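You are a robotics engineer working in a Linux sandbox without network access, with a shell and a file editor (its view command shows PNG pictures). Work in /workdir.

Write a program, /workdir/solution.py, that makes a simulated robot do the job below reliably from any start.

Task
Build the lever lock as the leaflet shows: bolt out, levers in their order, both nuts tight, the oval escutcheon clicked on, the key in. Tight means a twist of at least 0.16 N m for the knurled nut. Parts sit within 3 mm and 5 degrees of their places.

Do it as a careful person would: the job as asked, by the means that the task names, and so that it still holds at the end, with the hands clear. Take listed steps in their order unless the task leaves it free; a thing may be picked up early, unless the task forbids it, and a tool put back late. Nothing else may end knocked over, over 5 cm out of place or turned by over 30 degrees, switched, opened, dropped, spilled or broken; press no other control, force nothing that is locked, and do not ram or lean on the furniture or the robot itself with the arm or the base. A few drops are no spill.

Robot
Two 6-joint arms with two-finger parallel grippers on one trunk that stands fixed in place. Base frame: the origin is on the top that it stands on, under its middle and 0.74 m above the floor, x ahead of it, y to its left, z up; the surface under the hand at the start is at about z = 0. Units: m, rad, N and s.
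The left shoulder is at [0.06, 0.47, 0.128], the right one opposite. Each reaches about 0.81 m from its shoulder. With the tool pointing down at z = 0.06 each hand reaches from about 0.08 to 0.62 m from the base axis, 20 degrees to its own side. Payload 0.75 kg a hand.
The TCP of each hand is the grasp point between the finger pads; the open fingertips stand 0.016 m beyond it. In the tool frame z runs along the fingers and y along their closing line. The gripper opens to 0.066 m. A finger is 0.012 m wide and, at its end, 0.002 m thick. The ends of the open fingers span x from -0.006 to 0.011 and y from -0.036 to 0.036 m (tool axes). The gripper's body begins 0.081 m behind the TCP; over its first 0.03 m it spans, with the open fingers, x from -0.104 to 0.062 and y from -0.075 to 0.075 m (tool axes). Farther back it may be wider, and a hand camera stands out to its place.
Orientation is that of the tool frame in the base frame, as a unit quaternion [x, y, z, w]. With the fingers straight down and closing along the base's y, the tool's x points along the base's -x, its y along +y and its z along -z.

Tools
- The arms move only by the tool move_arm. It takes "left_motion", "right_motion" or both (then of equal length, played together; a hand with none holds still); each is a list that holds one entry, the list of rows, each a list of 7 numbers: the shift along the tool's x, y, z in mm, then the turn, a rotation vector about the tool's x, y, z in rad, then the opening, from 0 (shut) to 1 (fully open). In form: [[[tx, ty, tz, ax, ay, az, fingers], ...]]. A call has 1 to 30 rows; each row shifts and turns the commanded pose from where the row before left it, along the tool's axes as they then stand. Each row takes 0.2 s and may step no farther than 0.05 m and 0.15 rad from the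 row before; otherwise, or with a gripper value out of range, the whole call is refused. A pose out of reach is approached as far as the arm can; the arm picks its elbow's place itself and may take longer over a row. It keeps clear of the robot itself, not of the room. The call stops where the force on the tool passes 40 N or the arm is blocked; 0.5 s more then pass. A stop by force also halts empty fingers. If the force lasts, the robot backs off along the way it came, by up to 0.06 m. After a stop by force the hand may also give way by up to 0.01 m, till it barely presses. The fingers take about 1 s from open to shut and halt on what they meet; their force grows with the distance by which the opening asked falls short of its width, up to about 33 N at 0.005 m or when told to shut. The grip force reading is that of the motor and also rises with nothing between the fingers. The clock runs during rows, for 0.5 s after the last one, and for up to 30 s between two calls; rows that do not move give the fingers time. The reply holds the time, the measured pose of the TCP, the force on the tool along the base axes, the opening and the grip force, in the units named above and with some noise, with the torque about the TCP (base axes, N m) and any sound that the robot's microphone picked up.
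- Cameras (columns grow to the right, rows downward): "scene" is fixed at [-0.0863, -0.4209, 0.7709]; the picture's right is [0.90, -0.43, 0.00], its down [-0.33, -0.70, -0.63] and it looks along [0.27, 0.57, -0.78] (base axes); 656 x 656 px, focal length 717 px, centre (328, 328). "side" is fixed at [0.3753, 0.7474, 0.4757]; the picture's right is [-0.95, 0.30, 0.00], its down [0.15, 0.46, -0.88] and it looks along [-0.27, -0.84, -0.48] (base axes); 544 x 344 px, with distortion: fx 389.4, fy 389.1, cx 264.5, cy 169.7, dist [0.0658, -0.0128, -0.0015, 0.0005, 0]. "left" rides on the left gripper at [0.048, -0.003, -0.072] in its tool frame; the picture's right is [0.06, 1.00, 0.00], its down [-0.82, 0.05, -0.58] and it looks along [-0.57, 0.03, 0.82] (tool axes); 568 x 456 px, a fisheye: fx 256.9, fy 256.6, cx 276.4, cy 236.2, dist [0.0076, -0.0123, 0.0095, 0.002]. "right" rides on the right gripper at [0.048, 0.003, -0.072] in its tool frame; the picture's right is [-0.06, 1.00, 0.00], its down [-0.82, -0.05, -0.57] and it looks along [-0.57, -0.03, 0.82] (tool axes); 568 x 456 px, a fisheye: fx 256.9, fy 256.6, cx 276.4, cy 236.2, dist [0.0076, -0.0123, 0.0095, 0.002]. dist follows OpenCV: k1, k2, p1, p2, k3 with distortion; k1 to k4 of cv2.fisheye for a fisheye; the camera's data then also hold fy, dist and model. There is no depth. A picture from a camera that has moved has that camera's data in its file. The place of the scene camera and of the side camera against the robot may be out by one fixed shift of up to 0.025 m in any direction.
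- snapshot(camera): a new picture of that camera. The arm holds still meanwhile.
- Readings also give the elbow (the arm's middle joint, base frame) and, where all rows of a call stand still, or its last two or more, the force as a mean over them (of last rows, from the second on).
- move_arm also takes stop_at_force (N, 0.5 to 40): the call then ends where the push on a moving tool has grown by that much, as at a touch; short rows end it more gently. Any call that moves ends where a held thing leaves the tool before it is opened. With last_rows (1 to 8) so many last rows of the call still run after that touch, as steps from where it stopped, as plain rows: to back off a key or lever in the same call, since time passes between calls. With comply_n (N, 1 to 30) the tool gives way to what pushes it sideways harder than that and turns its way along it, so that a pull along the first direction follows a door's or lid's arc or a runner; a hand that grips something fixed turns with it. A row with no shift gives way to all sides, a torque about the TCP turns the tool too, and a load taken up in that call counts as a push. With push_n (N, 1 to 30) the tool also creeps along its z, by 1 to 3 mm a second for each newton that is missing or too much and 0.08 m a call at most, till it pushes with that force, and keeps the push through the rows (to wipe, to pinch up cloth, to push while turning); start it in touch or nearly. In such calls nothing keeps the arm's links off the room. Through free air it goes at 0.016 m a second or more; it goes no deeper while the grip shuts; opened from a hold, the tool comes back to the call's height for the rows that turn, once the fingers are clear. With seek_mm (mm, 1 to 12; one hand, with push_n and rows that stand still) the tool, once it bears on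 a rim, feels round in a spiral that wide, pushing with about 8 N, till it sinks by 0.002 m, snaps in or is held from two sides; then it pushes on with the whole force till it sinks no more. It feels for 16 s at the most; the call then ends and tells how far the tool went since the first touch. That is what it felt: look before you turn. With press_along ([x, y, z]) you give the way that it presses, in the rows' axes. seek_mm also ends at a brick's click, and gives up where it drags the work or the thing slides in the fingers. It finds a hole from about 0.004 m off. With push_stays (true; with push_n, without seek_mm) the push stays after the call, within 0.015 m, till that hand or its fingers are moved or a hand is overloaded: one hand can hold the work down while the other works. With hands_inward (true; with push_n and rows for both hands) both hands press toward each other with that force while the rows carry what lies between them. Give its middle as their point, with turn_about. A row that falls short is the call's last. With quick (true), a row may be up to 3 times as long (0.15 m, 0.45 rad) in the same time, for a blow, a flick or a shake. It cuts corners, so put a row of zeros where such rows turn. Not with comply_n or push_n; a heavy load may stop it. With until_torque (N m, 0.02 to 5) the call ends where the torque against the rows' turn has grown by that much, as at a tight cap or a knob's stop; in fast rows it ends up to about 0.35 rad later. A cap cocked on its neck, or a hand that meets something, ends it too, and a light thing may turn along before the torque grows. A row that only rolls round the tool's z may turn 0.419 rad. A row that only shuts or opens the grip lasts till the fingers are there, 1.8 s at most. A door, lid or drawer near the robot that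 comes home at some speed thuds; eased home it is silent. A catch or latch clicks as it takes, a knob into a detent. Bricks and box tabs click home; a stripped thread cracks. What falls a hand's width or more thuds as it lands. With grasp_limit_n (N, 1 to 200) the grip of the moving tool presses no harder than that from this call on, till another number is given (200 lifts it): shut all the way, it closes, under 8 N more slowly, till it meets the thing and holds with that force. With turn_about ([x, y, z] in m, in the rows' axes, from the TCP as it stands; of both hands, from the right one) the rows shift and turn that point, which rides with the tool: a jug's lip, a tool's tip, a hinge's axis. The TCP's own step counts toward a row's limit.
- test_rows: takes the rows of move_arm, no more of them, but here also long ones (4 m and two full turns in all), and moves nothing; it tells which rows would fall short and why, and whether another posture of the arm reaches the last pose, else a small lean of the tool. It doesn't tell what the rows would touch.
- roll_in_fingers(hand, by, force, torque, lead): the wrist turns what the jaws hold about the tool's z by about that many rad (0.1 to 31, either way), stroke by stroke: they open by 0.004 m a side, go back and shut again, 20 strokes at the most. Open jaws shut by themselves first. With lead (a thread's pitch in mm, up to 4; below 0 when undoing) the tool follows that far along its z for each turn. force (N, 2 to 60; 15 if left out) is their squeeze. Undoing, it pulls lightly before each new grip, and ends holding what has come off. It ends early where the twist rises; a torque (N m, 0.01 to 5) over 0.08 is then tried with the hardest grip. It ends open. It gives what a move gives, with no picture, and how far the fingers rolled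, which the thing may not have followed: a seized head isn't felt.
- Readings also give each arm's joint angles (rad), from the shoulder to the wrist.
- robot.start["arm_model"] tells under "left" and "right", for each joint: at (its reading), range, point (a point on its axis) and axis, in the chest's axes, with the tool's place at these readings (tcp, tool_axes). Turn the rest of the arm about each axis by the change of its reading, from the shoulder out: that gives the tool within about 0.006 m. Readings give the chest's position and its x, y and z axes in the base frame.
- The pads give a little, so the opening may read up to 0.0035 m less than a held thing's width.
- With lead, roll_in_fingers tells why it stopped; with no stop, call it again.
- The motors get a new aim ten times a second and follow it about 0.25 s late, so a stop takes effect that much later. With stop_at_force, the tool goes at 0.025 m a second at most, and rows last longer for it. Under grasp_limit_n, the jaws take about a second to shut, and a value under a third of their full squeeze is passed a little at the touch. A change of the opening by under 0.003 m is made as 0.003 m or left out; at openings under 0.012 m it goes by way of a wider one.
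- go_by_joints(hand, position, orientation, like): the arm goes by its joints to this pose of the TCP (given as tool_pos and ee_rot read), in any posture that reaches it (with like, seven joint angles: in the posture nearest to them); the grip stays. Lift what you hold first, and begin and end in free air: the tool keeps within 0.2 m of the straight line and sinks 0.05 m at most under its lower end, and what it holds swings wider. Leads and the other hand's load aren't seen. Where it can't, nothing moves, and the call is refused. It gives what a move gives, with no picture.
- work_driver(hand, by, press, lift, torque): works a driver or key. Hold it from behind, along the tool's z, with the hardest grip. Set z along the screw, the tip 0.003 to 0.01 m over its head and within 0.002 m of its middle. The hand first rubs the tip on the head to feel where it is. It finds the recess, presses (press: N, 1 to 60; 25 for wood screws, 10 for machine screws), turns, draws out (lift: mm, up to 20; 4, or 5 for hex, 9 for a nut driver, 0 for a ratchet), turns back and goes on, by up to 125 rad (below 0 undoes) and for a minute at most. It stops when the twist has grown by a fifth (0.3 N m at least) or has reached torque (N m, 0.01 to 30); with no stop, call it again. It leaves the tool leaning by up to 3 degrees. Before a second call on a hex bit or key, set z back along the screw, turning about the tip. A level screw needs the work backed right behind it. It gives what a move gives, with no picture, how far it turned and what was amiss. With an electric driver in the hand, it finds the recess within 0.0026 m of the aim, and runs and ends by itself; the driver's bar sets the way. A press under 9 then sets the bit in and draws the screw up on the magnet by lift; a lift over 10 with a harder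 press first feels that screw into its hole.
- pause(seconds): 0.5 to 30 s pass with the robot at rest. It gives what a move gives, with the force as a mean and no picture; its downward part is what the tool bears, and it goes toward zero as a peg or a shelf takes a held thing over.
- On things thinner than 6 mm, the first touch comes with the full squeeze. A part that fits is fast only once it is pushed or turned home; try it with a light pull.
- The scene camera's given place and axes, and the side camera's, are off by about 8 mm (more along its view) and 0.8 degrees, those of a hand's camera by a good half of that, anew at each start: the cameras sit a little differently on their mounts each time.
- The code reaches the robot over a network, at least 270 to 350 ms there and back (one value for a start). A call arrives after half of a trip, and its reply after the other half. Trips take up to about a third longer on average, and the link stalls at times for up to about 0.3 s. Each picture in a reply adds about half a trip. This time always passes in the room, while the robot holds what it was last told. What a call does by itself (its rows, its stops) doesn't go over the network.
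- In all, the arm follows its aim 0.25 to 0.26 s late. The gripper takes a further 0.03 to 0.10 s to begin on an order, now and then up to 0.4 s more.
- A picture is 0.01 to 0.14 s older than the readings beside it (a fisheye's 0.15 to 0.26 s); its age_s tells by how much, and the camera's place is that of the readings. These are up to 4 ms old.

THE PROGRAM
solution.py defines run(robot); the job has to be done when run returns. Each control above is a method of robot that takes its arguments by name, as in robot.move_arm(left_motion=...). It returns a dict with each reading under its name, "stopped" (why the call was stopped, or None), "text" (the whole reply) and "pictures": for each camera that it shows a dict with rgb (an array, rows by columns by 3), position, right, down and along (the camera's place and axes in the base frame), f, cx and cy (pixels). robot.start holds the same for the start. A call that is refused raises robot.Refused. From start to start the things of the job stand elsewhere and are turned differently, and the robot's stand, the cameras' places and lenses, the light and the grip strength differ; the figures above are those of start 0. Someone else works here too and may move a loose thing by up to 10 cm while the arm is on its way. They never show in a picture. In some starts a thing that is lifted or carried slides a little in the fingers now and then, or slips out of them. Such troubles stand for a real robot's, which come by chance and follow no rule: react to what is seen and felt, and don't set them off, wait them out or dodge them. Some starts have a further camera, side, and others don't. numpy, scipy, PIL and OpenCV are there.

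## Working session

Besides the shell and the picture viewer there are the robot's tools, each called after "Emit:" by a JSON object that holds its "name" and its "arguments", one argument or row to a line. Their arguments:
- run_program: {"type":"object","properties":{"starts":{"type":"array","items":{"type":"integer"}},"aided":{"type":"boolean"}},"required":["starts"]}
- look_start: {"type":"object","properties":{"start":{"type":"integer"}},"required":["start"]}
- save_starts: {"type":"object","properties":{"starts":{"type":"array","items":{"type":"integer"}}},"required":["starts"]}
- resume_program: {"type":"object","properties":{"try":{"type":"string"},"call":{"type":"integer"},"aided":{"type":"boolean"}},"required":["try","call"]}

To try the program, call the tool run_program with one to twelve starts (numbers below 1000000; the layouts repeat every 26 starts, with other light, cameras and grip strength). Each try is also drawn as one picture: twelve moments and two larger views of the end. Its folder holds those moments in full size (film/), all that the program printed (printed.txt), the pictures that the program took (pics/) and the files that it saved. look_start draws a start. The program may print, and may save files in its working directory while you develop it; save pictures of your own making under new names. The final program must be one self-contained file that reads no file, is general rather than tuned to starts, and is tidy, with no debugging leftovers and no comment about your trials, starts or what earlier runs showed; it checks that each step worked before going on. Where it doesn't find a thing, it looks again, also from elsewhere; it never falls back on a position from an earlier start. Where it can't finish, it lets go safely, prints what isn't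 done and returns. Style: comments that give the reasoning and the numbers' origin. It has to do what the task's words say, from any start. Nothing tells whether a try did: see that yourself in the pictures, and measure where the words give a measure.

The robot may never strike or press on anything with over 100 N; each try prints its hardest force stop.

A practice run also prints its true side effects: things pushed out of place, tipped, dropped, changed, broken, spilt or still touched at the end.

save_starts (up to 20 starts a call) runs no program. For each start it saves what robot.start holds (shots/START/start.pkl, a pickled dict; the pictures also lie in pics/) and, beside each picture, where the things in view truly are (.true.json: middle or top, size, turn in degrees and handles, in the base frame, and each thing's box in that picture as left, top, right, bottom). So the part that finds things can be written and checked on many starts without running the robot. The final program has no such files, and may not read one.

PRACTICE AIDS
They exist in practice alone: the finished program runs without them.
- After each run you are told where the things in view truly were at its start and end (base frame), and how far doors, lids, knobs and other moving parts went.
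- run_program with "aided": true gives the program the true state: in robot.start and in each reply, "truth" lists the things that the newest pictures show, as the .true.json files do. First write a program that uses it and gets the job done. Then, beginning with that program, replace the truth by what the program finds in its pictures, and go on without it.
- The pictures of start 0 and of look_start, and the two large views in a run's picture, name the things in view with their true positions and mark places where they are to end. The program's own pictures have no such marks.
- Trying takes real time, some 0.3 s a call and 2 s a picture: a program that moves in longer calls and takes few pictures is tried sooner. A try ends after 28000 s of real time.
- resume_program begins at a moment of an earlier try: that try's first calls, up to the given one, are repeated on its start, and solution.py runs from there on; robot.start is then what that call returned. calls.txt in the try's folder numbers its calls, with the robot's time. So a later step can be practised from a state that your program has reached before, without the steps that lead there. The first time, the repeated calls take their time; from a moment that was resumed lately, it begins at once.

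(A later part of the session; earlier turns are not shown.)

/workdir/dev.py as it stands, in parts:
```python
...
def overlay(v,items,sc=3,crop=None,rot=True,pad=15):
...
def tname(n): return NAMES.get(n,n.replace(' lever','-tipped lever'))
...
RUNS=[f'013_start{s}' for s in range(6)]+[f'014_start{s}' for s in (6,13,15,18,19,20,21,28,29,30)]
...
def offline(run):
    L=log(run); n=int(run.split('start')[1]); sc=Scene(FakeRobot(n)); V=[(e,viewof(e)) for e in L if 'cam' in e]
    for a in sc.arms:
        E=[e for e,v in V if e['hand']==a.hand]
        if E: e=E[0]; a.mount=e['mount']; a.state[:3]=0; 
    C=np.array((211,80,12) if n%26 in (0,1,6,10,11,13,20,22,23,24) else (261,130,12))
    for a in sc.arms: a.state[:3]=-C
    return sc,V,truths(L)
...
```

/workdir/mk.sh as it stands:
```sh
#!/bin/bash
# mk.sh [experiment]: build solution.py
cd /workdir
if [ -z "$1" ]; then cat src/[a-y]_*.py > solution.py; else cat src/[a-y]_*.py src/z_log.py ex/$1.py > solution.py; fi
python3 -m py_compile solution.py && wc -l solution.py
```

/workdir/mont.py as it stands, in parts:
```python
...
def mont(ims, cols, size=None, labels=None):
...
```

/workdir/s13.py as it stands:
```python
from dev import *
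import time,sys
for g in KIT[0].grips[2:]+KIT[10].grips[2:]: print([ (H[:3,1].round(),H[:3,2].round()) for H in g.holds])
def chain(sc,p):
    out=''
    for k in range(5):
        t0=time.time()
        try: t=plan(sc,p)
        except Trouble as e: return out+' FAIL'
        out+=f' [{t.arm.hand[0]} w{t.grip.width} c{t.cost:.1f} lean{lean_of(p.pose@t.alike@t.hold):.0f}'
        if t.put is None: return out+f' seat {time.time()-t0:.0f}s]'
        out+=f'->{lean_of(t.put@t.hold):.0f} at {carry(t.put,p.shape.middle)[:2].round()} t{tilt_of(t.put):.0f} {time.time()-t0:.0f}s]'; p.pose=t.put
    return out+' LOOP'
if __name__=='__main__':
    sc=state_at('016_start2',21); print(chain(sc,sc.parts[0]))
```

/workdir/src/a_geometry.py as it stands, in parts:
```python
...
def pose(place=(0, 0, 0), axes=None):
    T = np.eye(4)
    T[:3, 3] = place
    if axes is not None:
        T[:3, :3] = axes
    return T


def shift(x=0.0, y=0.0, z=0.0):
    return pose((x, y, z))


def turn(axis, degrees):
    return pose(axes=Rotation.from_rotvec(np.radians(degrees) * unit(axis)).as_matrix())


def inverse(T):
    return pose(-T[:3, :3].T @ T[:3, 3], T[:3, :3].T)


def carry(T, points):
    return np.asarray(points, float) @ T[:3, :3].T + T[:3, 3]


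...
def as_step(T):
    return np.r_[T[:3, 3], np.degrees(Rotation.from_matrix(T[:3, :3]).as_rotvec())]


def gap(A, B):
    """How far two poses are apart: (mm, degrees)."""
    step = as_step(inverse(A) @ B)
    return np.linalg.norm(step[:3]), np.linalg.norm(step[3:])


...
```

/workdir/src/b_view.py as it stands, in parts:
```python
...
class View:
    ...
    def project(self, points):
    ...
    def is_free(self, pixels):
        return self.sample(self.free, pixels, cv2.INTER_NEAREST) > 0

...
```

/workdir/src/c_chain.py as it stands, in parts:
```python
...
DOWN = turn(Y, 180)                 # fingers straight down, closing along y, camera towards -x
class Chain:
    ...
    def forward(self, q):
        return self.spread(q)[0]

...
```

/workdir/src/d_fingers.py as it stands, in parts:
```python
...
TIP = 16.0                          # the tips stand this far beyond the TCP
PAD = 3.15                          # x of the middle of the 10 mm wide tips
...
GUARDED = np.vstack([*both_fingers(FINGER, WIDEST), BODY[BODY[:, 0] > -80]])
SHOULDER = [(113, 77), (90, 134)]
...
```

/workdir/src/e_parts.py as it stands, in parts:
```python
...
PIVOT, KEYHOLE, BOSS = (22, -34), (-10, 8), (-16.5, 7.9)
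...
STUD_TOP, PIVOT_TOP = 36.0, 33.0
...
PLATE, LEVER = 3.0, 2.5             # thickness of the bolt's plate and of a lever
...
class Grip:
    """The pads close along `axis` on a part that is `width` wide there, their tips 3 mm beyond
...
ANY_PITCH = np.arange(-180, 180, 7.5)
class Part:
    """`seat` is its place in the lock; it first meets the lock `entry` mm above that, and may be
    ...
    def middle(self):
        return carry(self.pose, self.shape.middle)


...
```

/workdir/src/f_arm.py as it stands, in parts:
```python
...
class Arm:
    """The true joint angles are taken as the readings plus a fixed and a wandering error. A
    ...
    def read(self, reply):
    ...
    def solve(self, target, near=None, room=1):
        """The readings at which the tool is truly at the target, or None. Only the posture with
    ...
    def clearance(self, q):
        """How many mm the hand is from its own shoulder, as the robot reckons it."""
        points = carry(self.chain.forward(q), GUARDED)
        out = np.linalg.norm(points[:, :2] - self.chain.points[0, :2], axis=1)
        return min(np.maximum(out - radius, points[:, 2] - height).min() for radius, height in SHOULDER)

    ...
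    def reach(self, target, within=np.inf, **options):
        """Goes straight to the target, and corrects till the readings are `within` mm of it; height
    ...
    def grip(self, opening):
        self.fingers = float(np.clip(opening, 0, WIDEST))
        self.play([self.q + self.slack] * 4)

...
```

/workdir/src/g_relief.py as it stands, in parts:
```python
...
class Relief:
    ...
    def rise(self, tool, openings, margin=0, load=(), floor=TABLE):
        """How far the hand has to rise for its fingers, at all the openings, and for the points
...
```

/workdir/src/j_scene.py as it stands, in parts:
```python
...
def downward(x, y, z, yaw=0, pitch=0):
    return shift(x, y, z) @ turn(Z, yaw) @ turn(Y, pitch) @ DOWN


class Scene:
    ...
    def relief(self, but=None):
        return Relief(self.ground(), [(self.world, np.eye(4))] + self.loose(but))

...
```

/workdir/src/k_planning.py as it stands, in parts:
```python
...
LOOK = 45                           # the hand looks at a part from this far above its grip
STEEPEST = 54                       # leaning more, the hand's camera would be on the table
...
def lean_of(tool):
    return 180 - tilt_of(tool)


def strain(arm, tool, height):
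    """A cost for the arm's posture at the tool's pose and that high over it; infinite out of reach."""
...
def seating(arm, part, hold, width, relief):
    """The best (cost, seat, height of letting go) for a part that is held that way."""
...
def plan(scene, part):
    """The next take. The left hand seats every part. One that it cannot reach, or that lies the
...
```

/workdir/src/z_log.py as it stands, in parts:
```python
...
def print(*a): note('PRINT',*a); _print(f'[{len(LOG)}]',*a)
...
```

```bash
cd /workdir && cat > sub.py <<'E'
def sub(f,a,b,n=1):
    import glob
    f=glob.glob('/workdir/src/'+f+'*')[0]
    s=open(f).read(); assert s.count(a)>=1,(f,a); assert n==0 or s.count(a)==1,('many',f,a); open(f,'w').write(s.replace(a,b))
E
python3 - <<'E'
from sub import sub
sub('e_','''    clear. A grip that is not `final` only serves to turn the part over or to move it."""

    def __init__(self, centre, axis, width, give, pitches=(0,), final=True, pad=PAD):
        self.width, self.give, self.final = width, give, final''','''    clear. A grip that is not `final` only serves to turn the part over or to move it; one
    with a `cost` is a second choice."""

    def __init__(self, centre, axis, width, give, pitches=(0,), final=True, pad=PAD, cost=0):
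        self.width, self.give, self.final, self.cost = width, give, final, cost''')
sub('e_','''ANY_PITCH = np.arange(-180, 180, 7.5)''','''ANY_PITCH, SOME_PITCH = np.arange(-180, 180, 7.5), np.arange(-50, 51, 10)''')
sub('e_','''*(Grip((5, y, 9), X, 22, 3, final=False) for y in (18, -18))]''','''*(Grip((5, y, 9), X, 22, 3, SOME_PITCH, False) for y in (18, -18))]''')
sub('e_','''[Grip((0, 90, 9), Y, 40, 3), Grip((0, 105, 11), X, 26, 2),
                 Grip((0, 90, 9), Y, 40, 3, ANY_PITCH, False), Grip((0, 85, 8), X, 26, 4, (-30, -15, 0, 15, 30), False)]''',
'''[Grip((0, 90, 11), Y, 40, 3), Grip((0, 105, 12), X, 26, 2),
                 Grip((0, 90, 9), Y, 40, 3, ANY_PITCH, False), Grip((0, 85, 9), X, 26, 4, SOME_PITCH, False)]''')
sub('e_','''    return Part(colour + " lever", shape, colour, shift(*PIVOT, height),
                [Grip(((14 - belly) / 2, 57.5, 1.2), X, 14 + belly, 2.3, (0, -10, 10, -20, 20, -30, 30))],
                PIVOT_TOP - height, 6, (0, 13, LEVER))''','''    # The fingers have the most room in the case at its head. Near its shoulder, though, an arm
    # can only get at the other end. It may drop the last bit once it is on the bolt's stump.
    grips = [Grip(((14 - belly) / 2, y, 1.2), X, 14 + belly, 2.3, SOME_PITCH[2:-2], cost=cost) for y, cost in ((57.5, 0), (25, 4))]
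    grips.append(Grip((0.7, 2, 1.2), X, 22, 2.3, SOME_PITCH[1:-1], cost=7))
    return Part(colour + " lever", shape, colour, shift(*PIVOT, height), grips,
                PIVOT_TOP - height, min(26 - height, 10), (0, 13, LEVER))''')
sub('k_','''cost = strain(arm, tool, LOOK) + 8 / spare + rise / 3 + 1.5 * (relief.rise(tool, openings, 4) > 0)''',
'''cost = grip.cost + strain(arm, tool, LOOK) + 8 / spare + rise / 3
                        cost += 1.5 * (relief.rise(tool, openings, 4) > 0)
                        cost += 3 * sum(max(gap(tool, failed)) < 10 for failed in part.failures)''')
sub('e_','''        self.placed = False         # on or in the lock, though perhaps not yet fast
''','''        self.placed = False         # on or in the lock, though perhaps not yet fast
        self.failures = []          # tool poses at which it could not be taken
''')
E
cat > t.py <<'E'
from s13 import *
for run in RUNS:
    sc,V,TR=offline(run); sc.leaflet,P=pickle.load(open('v/%s.pkl'%run,'rb'))
    for p,T in zip(sc.parts,P): p.pose=T
    out=run+': '
    for p in sc.parts[:9]:
        if p.pose is None: continue
        if p.name in('green lever','blue lever','ward block'):
            try:
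                t=plan(sc,p); tool=p.pose@t.alike@t.hold
                out+=f' {p.name[:4]} w{t.grip.width}/{t.grip.cost} c{t.cost:.1f} l{lean_of(tool):.0f} cl{t.arm.clearance(t.arm.solve(tool)):.0f}'+(' put' if t.put is not None else f' d{seating(t.arm,p,t.hold,t.grip.width,sc.relief(p))[2]:.1f}')+';'
            except Trouble: out+=f' {p.name[:4]} FAIL;'
        p.pose=p.seat
    print(out,flush=True)
E
time python3 t.py | tail -16
```

```text
013_start0:  ward w48/0 c7.4 l0 cl180 d0.0; blue w30.1/0 c8.0 l20 cl20 d3.6; gree w28.6/4 c15.5 l20 cl22 d9.6;
013_start1:  ward w48/0 c7.3 l0 cl238 d0.0; blue w30.1/0 c7.7 l20 cl20 d3.6; gree w28.6/4 c15.1 l20 cl22 d9.6;
013_start2:  ward w48/0 c7.7 l0 cl225 d0.0; blue w30.1/0 c7.3 l0 cl24 d2.1; gree w22/7 c20.2 l30 cl23 d7.2;
013_start3:  ward w48/0 c7.2 l0 cl142 d0.0; blue w30.1/0 c6.9 l0 cl24 d2.1; gree w22/7 c19.7 l30 cl23 d7.2;
013_start4:  ward w48/0 c1.3 l24 cl26 put; blue w30.1/0 c7.0 l0 cl23 d2.1; gree w22/7 c19.7 l30 cl23 d7.2;
013_start5:  ward w22/0 c0.5 l0 cl368 put; blue w30.1/0 c6.8 l0 cl24 d2.1; gree w22/7 c19.6 l30 cl22 d7.2;
014_start6:  ward w48/0 c7.7 l0 cl188 d0.0; blue w30.1/0 c8.2 l20 cl20 d3.6; gree w28.6/4 c15.7 l20 cl23 d9.6;
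014_start13:  ward FAIL; blue w30.1/0 c8.0 l20 cl20 d3.6; gree w28.6/4 c15.6 l20 cl22 d9.6;
014_start15:  ward w48/0 c1.1 l18 cl28 put; blue w30.1/0 c6.5 l0 cl23 d2.1; gree w22/7 c19.4 l30 cl22 d7.2;
014_start18:  ward w48/0 c7.2 l0 cl200 d0.0; blue w30.1/0 c8.7 l10 cl25 d2.9; gree FAIL;
014_start19:  ward w48/0 c6.9 l0 cl198 d0.0; blue w30.1/0 c6.6 l0 cl25 d2.1; gree w22/7 c19.4 l30 cl23 d7.2;
014_start20:  ward w48/0 c8.1 l22 cl134 d0.0; blue w30.1/0 c7.7 l20 cl20 d3.6; gree w28.6/4 c15.1 l20 cl22 d9.6;
014_start21:  ward w48/0 c10.9 l24 cl363 d0.0; blue w30.1/0 c7.3 l0 cl23 d2.1; gree w22/7 c20.1 l30 cl23 d7.2;
014_start28:  ward w48/0 c7.1 l0 cl225 d0.0; blue w30.1/0 c6.9 l0 cl23 d2.1; gree w22/7 c19.5 l30 cl23 d7.2;
014_start29:  ward w48/0 c6.5 l0 cl143 d0.0; blue w30.1/0 c8.0 l10 cl25 d2.9; gree w22/7 c18.9 l30 cl23 d7.2;
014_start30:  ward w48/0 c1.3 l24 cl26 put; blue w30.1/0 c6.7 l0 cl23 d2.1; gree w22/7 c19.5 l30 cl23 d7.2;
real	0m21.685s
user	0m21.597s
sys	0m0.236s
```

```bash
cd /workdir && cat > t.py <<'E'
from s13 import *
run='014_start13'
sc,V,TR=offline(run); sc.leaflet,P=pickle.load(open('v/%s.pkl'%run,'rb'))
for p,T in zip(sc.parts,P): p.pose=T
p=sc.parts[1]; a=sc.left; R=sc.relief(p); print(as_step(p.pose),p.middle,TR['ward block'])
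res=[]
for g in p.grips:
    for H in g.holds:
        tool=p.pose@H
        if lean_of(tool)>STEEPEST: continue
        q=a.solve(tool,room=-100)
        if q is not None: res.append((a.clearance(q),g.width,lean_of(tool),tool[2,1],R.rise(tool,(g.width-2,g.width+5),1),q[2],q[4],*H[:3,3]))
print(np.array(sorted(res)[::-1][:10]))
ims=[overlay(v,[(p.shape,p.pose)],2) for e,v in V if v.is_free(v.project(p.middle)[None])[0]]
run='014_start18'
sc,V,TR=offline(run); sc.leaflet,P=pickle.load(open('v/%s.pkl'%run,'rb'))
for p,T in zip(sc.parts,P): p.pose=T; print(p.name,None if T is None else p.middle.round(),TR[tname(p.name)][0][0].round())
ims+=[overlay(v,[(p.shape,p.pose) for p in sc.parts if p.pose is not None],2) for e,v in V[-1:]]
cv2.imwrite('v/a.png',mont(ims[-2:],2,(900,722)))
E
time python3 t.py | tail -26
```

```text
[(array([0., 0., 1.]), array([-1.,  0., -0.])), (array([-0., -0., -1.]), array([-1.,  0., -0.]))]
[-153.38  256.45   -4.     -8.8   -18.51   49.16] [-153.05  260.29    4.61] [(array([-152.,  260.,    4.]), 48.0, 20)]
[[  1.76  22.    36.42   0.22  -5.29   2.42   1.3    5.   -29.98  14.94]
 [  1.76  22.    36.42  -0.22  -5.62   2.43   1.31   5.   -25.93  19.77]
 [  1.65  22.    27.33   0.22  -6.32   2.48   1.21   5.   -28.77  16.93]
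 [ -0.12  22.    27.33  -0.22  -6.56   2.49   1.22   5.   -23.94  20.98]
 [ -1.6   22.    19.07   0.22  -5.71   2.55   1.12   5.   -27.23  18.68]
 [ -4.6   22.    19.07  -0.22  -7.54   2.56   1.13   5.   -21.77  21.83]
 [ -5.43  22.    13.31   0.22  -4.79   2.61   1.05   5.   -25.41  20.14]
 [ -7.32  48.    52.13  -0.26   0.57   2.43   1.39  -0.41   0.    20.23]
 [ -7.32  48.    52.13   0.26   3.49   2.42   1.38  -5.41   0.    16.4 ]
 [ -7.4   48.    38.21   0.26   1.09   2.55   1.22  -2.89   0.    18.8 ]]
spring comb [  42. -118.   14.] [148. 121.  -8.]
ward block [-118.  -40.    8.] [-114.  -40.    8.]
bolt [ 164. -194.    2.] [ 164. -194.    1.]
red lever [ 65. 150.  12.] [ 67. 146.  11.]
white lever [  31. -121.   -1.] [-80. 146.  11.]
blue lever [-10. 251.  12.] [ -7. 251.  11.]
black lever [ 64. 257.  11.] [ 66. 251.  11.]
green lever [-85. 251.  12.] [-81. 251.  11.]
purple lever [-11. 145.  13.] [ -8. 146.  11.]
cap [  -5. -150.    9.] [  -5. -150.    7.]
nut [ -19. -245.    8.] [ -18. -245.    7.]
nut [ -20. -354.   -4.] [ -18. -245.    7.]
escutcheon [-106. -135.   12.] [-106. -135.   12.]
key [ -80. -250.   42.] [ -78. -250.   42.]
real	0m1.306s
user	0m1.356s
sys	0m0.156s
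```

View /workdir/v/a.png

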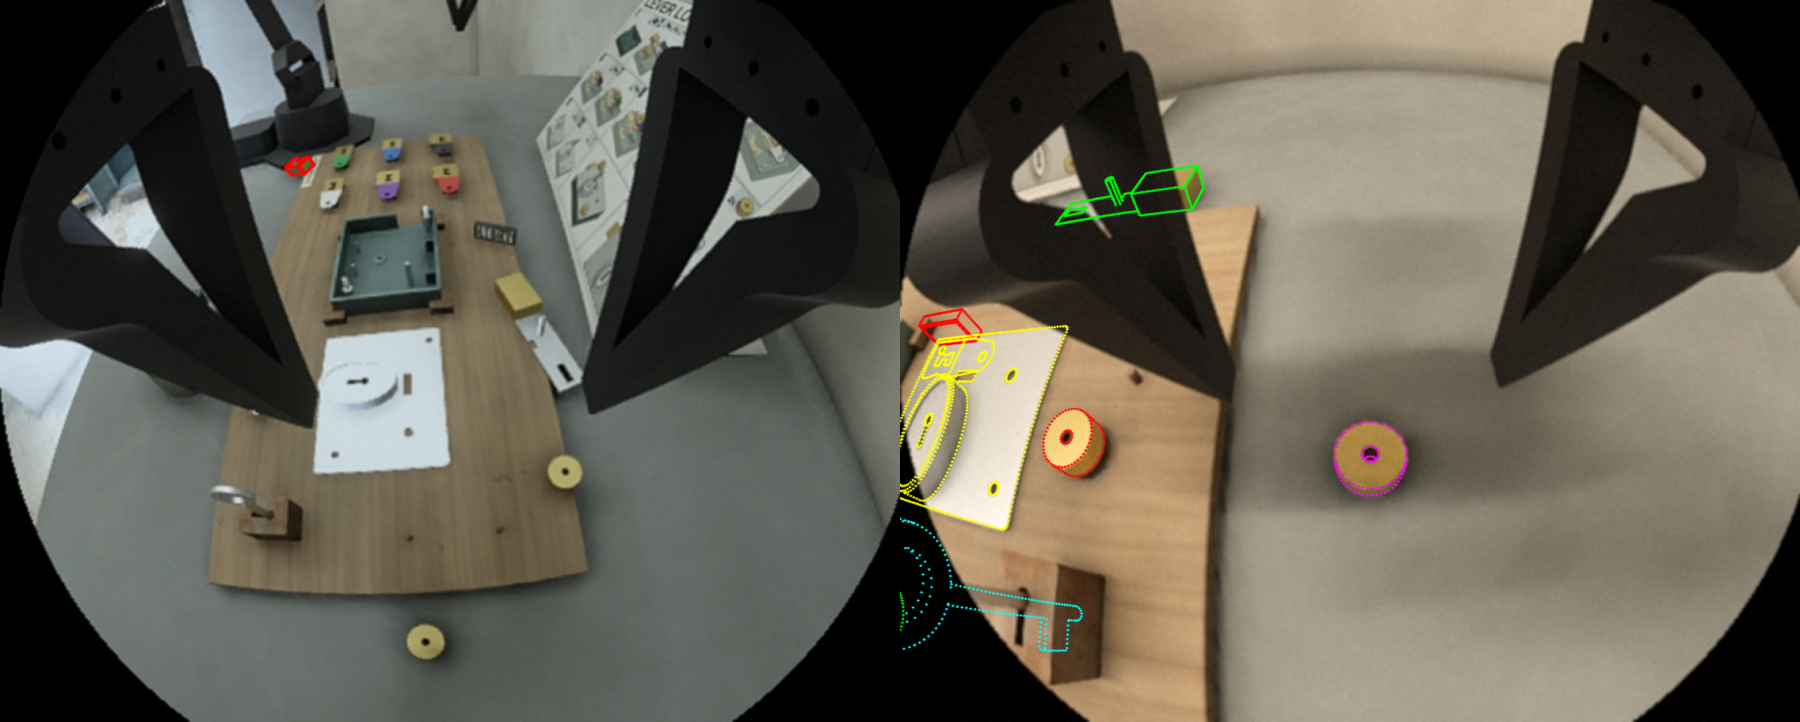

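```bash
cd /workdir && cat > ex/probe.py <<'E'
def work(robot):
    out=[]
    arm=Arm(robot,'left'); arm.state[:3]=0
    arm.reach(downward(300,280,140))
    S=np.array([60,470,0.])
    for actual in (66,20):
      arm.grip(actual)
      rng=np.random.default_rng(1)
      for k in range(160):
        az=rng.uniform(-100,-25); z=rng.choice([8,25,45,70]); yaw=rng.uniform(-180,180)
        lean=rng.choice([0,15,30,40,50]); la=az+rng.uniform(-50,50)+90
        R=turn(turn(Z,la)[:3,0],lean)@turn(Z,yaw)@DOWN; d=turn(Z,az)[:3,0]
        rs=np.arange(240,60,-1.); cl=[]
        for r in rs:
            P=carry(pose(S+d*r+z*Z)@R@shift(z=-TIP),GUARDED); o=np.linalg.norm(P[:,:2]-S[:2],axis=1)
            if min(np.maximum(o-a,P[:,2]-b).min() for a,b in SHOULDER)<0: break
        poses=[pose(S+d*(r+30-2.5*i)+z*Z)@R@shift(z=-TIP) for i in range(27)]
        q=arm.solve(poses[0],room=0.3)
        if q is None: continue
        here=arm.chain.forward(arm.q+arm.slack)
        allp=[here,arm.chain.forward((arm.q+q)/2),pose(d*60+30*Z)@poses[0]]+poses
        steps=[as_step(inverse(a)@b) for a,b in zip(allp,allp[1:])]
        for op in (1,0.3):
            rows=[np.r_[s[:3],np.radians(s[3:]),op].tolist() for s in steps]
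            try: rep=robot.test_rows(left_motion=[rows])
            except robot.Refused as e: continue
            out.append((actual,op,k,poses,rep['text']))
    pickle.dump(out,open('probe.pkl','wb'))
E
./mk.sh probe
```

```text
2114 solution.py
```

Emit:
{"name": "run_program", "arguments": {
  "starts": [13],
  "aided": true
}}

```text
start 13: the program ran to its end; ended at 230 s after 619 calls; force stops 0; side effects: none; picture: runs/019_start13/film.png
truly, at the start (base frame, m): lock bolt middle [0.34, -0.023, 0.025], turned -73.0 degrees; red-tipped lever middle [0.278, 0.226, 0.023], turned -90.0 degrees; white-tipped lever middle [0.131, 0.226, 0.023], turned -90.0 degrees; blue-tipped lever middle [0.204, 0.331, 0.023], turned -90.0 degrees; black-tipped lever middle [0.277, 0.331, 0.023], turned -90.0 degrees; green-tipped lever middle [0.13, 0.331, 0.023], turned -90.0 degrees; purple-tipped lever middle [0.203, 0.226, 0.023], turned -90.0 degrees; spring comb middle [0.322, 0.106, 0.022], turned 156.0 degrees; ward block middle [0.059, 0.34, 0.016], turned -42.0 degrees; lock cap middle [0.206, -0.07, 0.019], turned -90.0 degrees; six-lever key middle [0.133, -0.17, 0.054], turned -90.0 degrees; knurled nut middle [0.333, -0.151, 0.019], turned 60.0 degrees; knurled nut middle [0.231, -0.253, 0.007], turned -162.0 degrees; oval escutcheon middle [0.105, -0.055, 0.024], turned 0.0 degrees; lock leaflet middle [0.505, 0.15, 0.133], turned -96.0 degrees; lever lock case middle [0.211, 0.08, 0.03], turned -90.0 degrees
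truly, at the end (base frame, m): lock bolt middle [0.34, -0.023, 0.025], turned -73.0 degrees; red-tipped lever middle [0.278, 0.226, 0.023], turned -90.0 degrees; white-tipped lever middle [0.131, 0.226, 0.023], turned -90.0 degrees; blue-tipped lever middle [0.204, 0.331, 0.023], turned -90.0 degrees; black-tipped lever middle [0.277, 0.331, 0.023], turned -90.0 degrees; green-tipped lever middle [0.13, 0.331, 0.023], turned -90.0 degrees; purple-tipped lever middle [0.203, 0.226, 0.023], turned -90.0 degrees; spring comb middle [0.322, 0.106, 0.022], turned 156.0 degrees; ward block middle [0.059, 0.34, 0.016], turned -42.0 degrees; lock cap middle [0.206, -0.07, 0.019], turned -90.0 degrees; six-lever key middle [0.133, -0.17, 0.054], turned -90.0 degrees; knurled nut middle [0.333, -0.151, 0.019], turned 60.0 degrees; knurled nut middle [0.231, -0.253, 0.007], turned -162.0 degrees; oval escutcheon middle [0.105, -0.055, 0.024], turned 0.0 degrees; lock leaflet middle [0.505, 0.15, 0.133], turned -96.0 degrees; lever lock case middle [0.211, 0.08, 0.03], turned -90.0 degrees
calls 619 secs 406
```

```bash
cd /workdir; ls; wc -l src/*; cat mk.sh; ls ex; ls runs | tail -30
```

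```text
__pycache__
anch5.py
cams5.pkl
cams5b.pkl
case_fit.pkl
case_fit2.pkl
case_fit3.pkl
dev.py
ex
fg.py
finger.pkl
inhand.pkl
inhand2.pkl
inhand_r0.pkl
inhand_r1.pkl
logs.py
m_bolt.py
m_case.py
m_case2.py
m_case3.py
m_finger.py
m_parts.py
mk.sh
mont.py
o1
o14
o2
old
pics
runs
s1.py
s10.py
s11.py
s12.py
s13.py
s14.py
s15.py
s2.py
s3.py
s4.py
s5.py
s5b.py
s6.py
s7.py
s8.py
s9.py
s9b.py
shots
solution.py
src
start0
sub.py
t.py
t2.py
t3.py
t4.py
t5.py
t6.py
t8.pkl
truth.py
v
   218 src/a_geometry.py
   217 src/b_view.py
    57 src/c_chain.py
    98 src/d_fingers.py
   201 src/e_parts.py
   194 src/f_arm.py
    68 src/g_relief.py
   208 src/h_search.py
   135 src/j_scene.py
   146 src/k_planning.py
   119 src/l_finding.py
   193 src/m_handling.py
   133 src/n_steps.py
    99 src/z_log.py
  2086 total
#!/bin/bash
# mk.sh [experiment]: build solution.py
cd /workdir
if [ -z "$1" ]; then cat src/[a-y]_*.py > solution.py; else cat src/[a-y]_*.py src/z_log.py ex/$1.py > solution.py; fi
python3 -m py_compile solution.py && wc -l solution.py
e1.py
e2.py
e3.py
full.py
probe.py
014_start13
014_start14
014_start15
014_start18
014_start19
014_start20
014_start21
014_start28
014_start29
014_start30
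014_start6
015_start11
015_start12
015_start9
016_start1
016_start2
016_start3
016_start4
016_start8
016_start9
017_start1
017_start13
017_start2
017_start21
017_start3
017_start4
017_start8
017_start9
018_start8
019_start13
```

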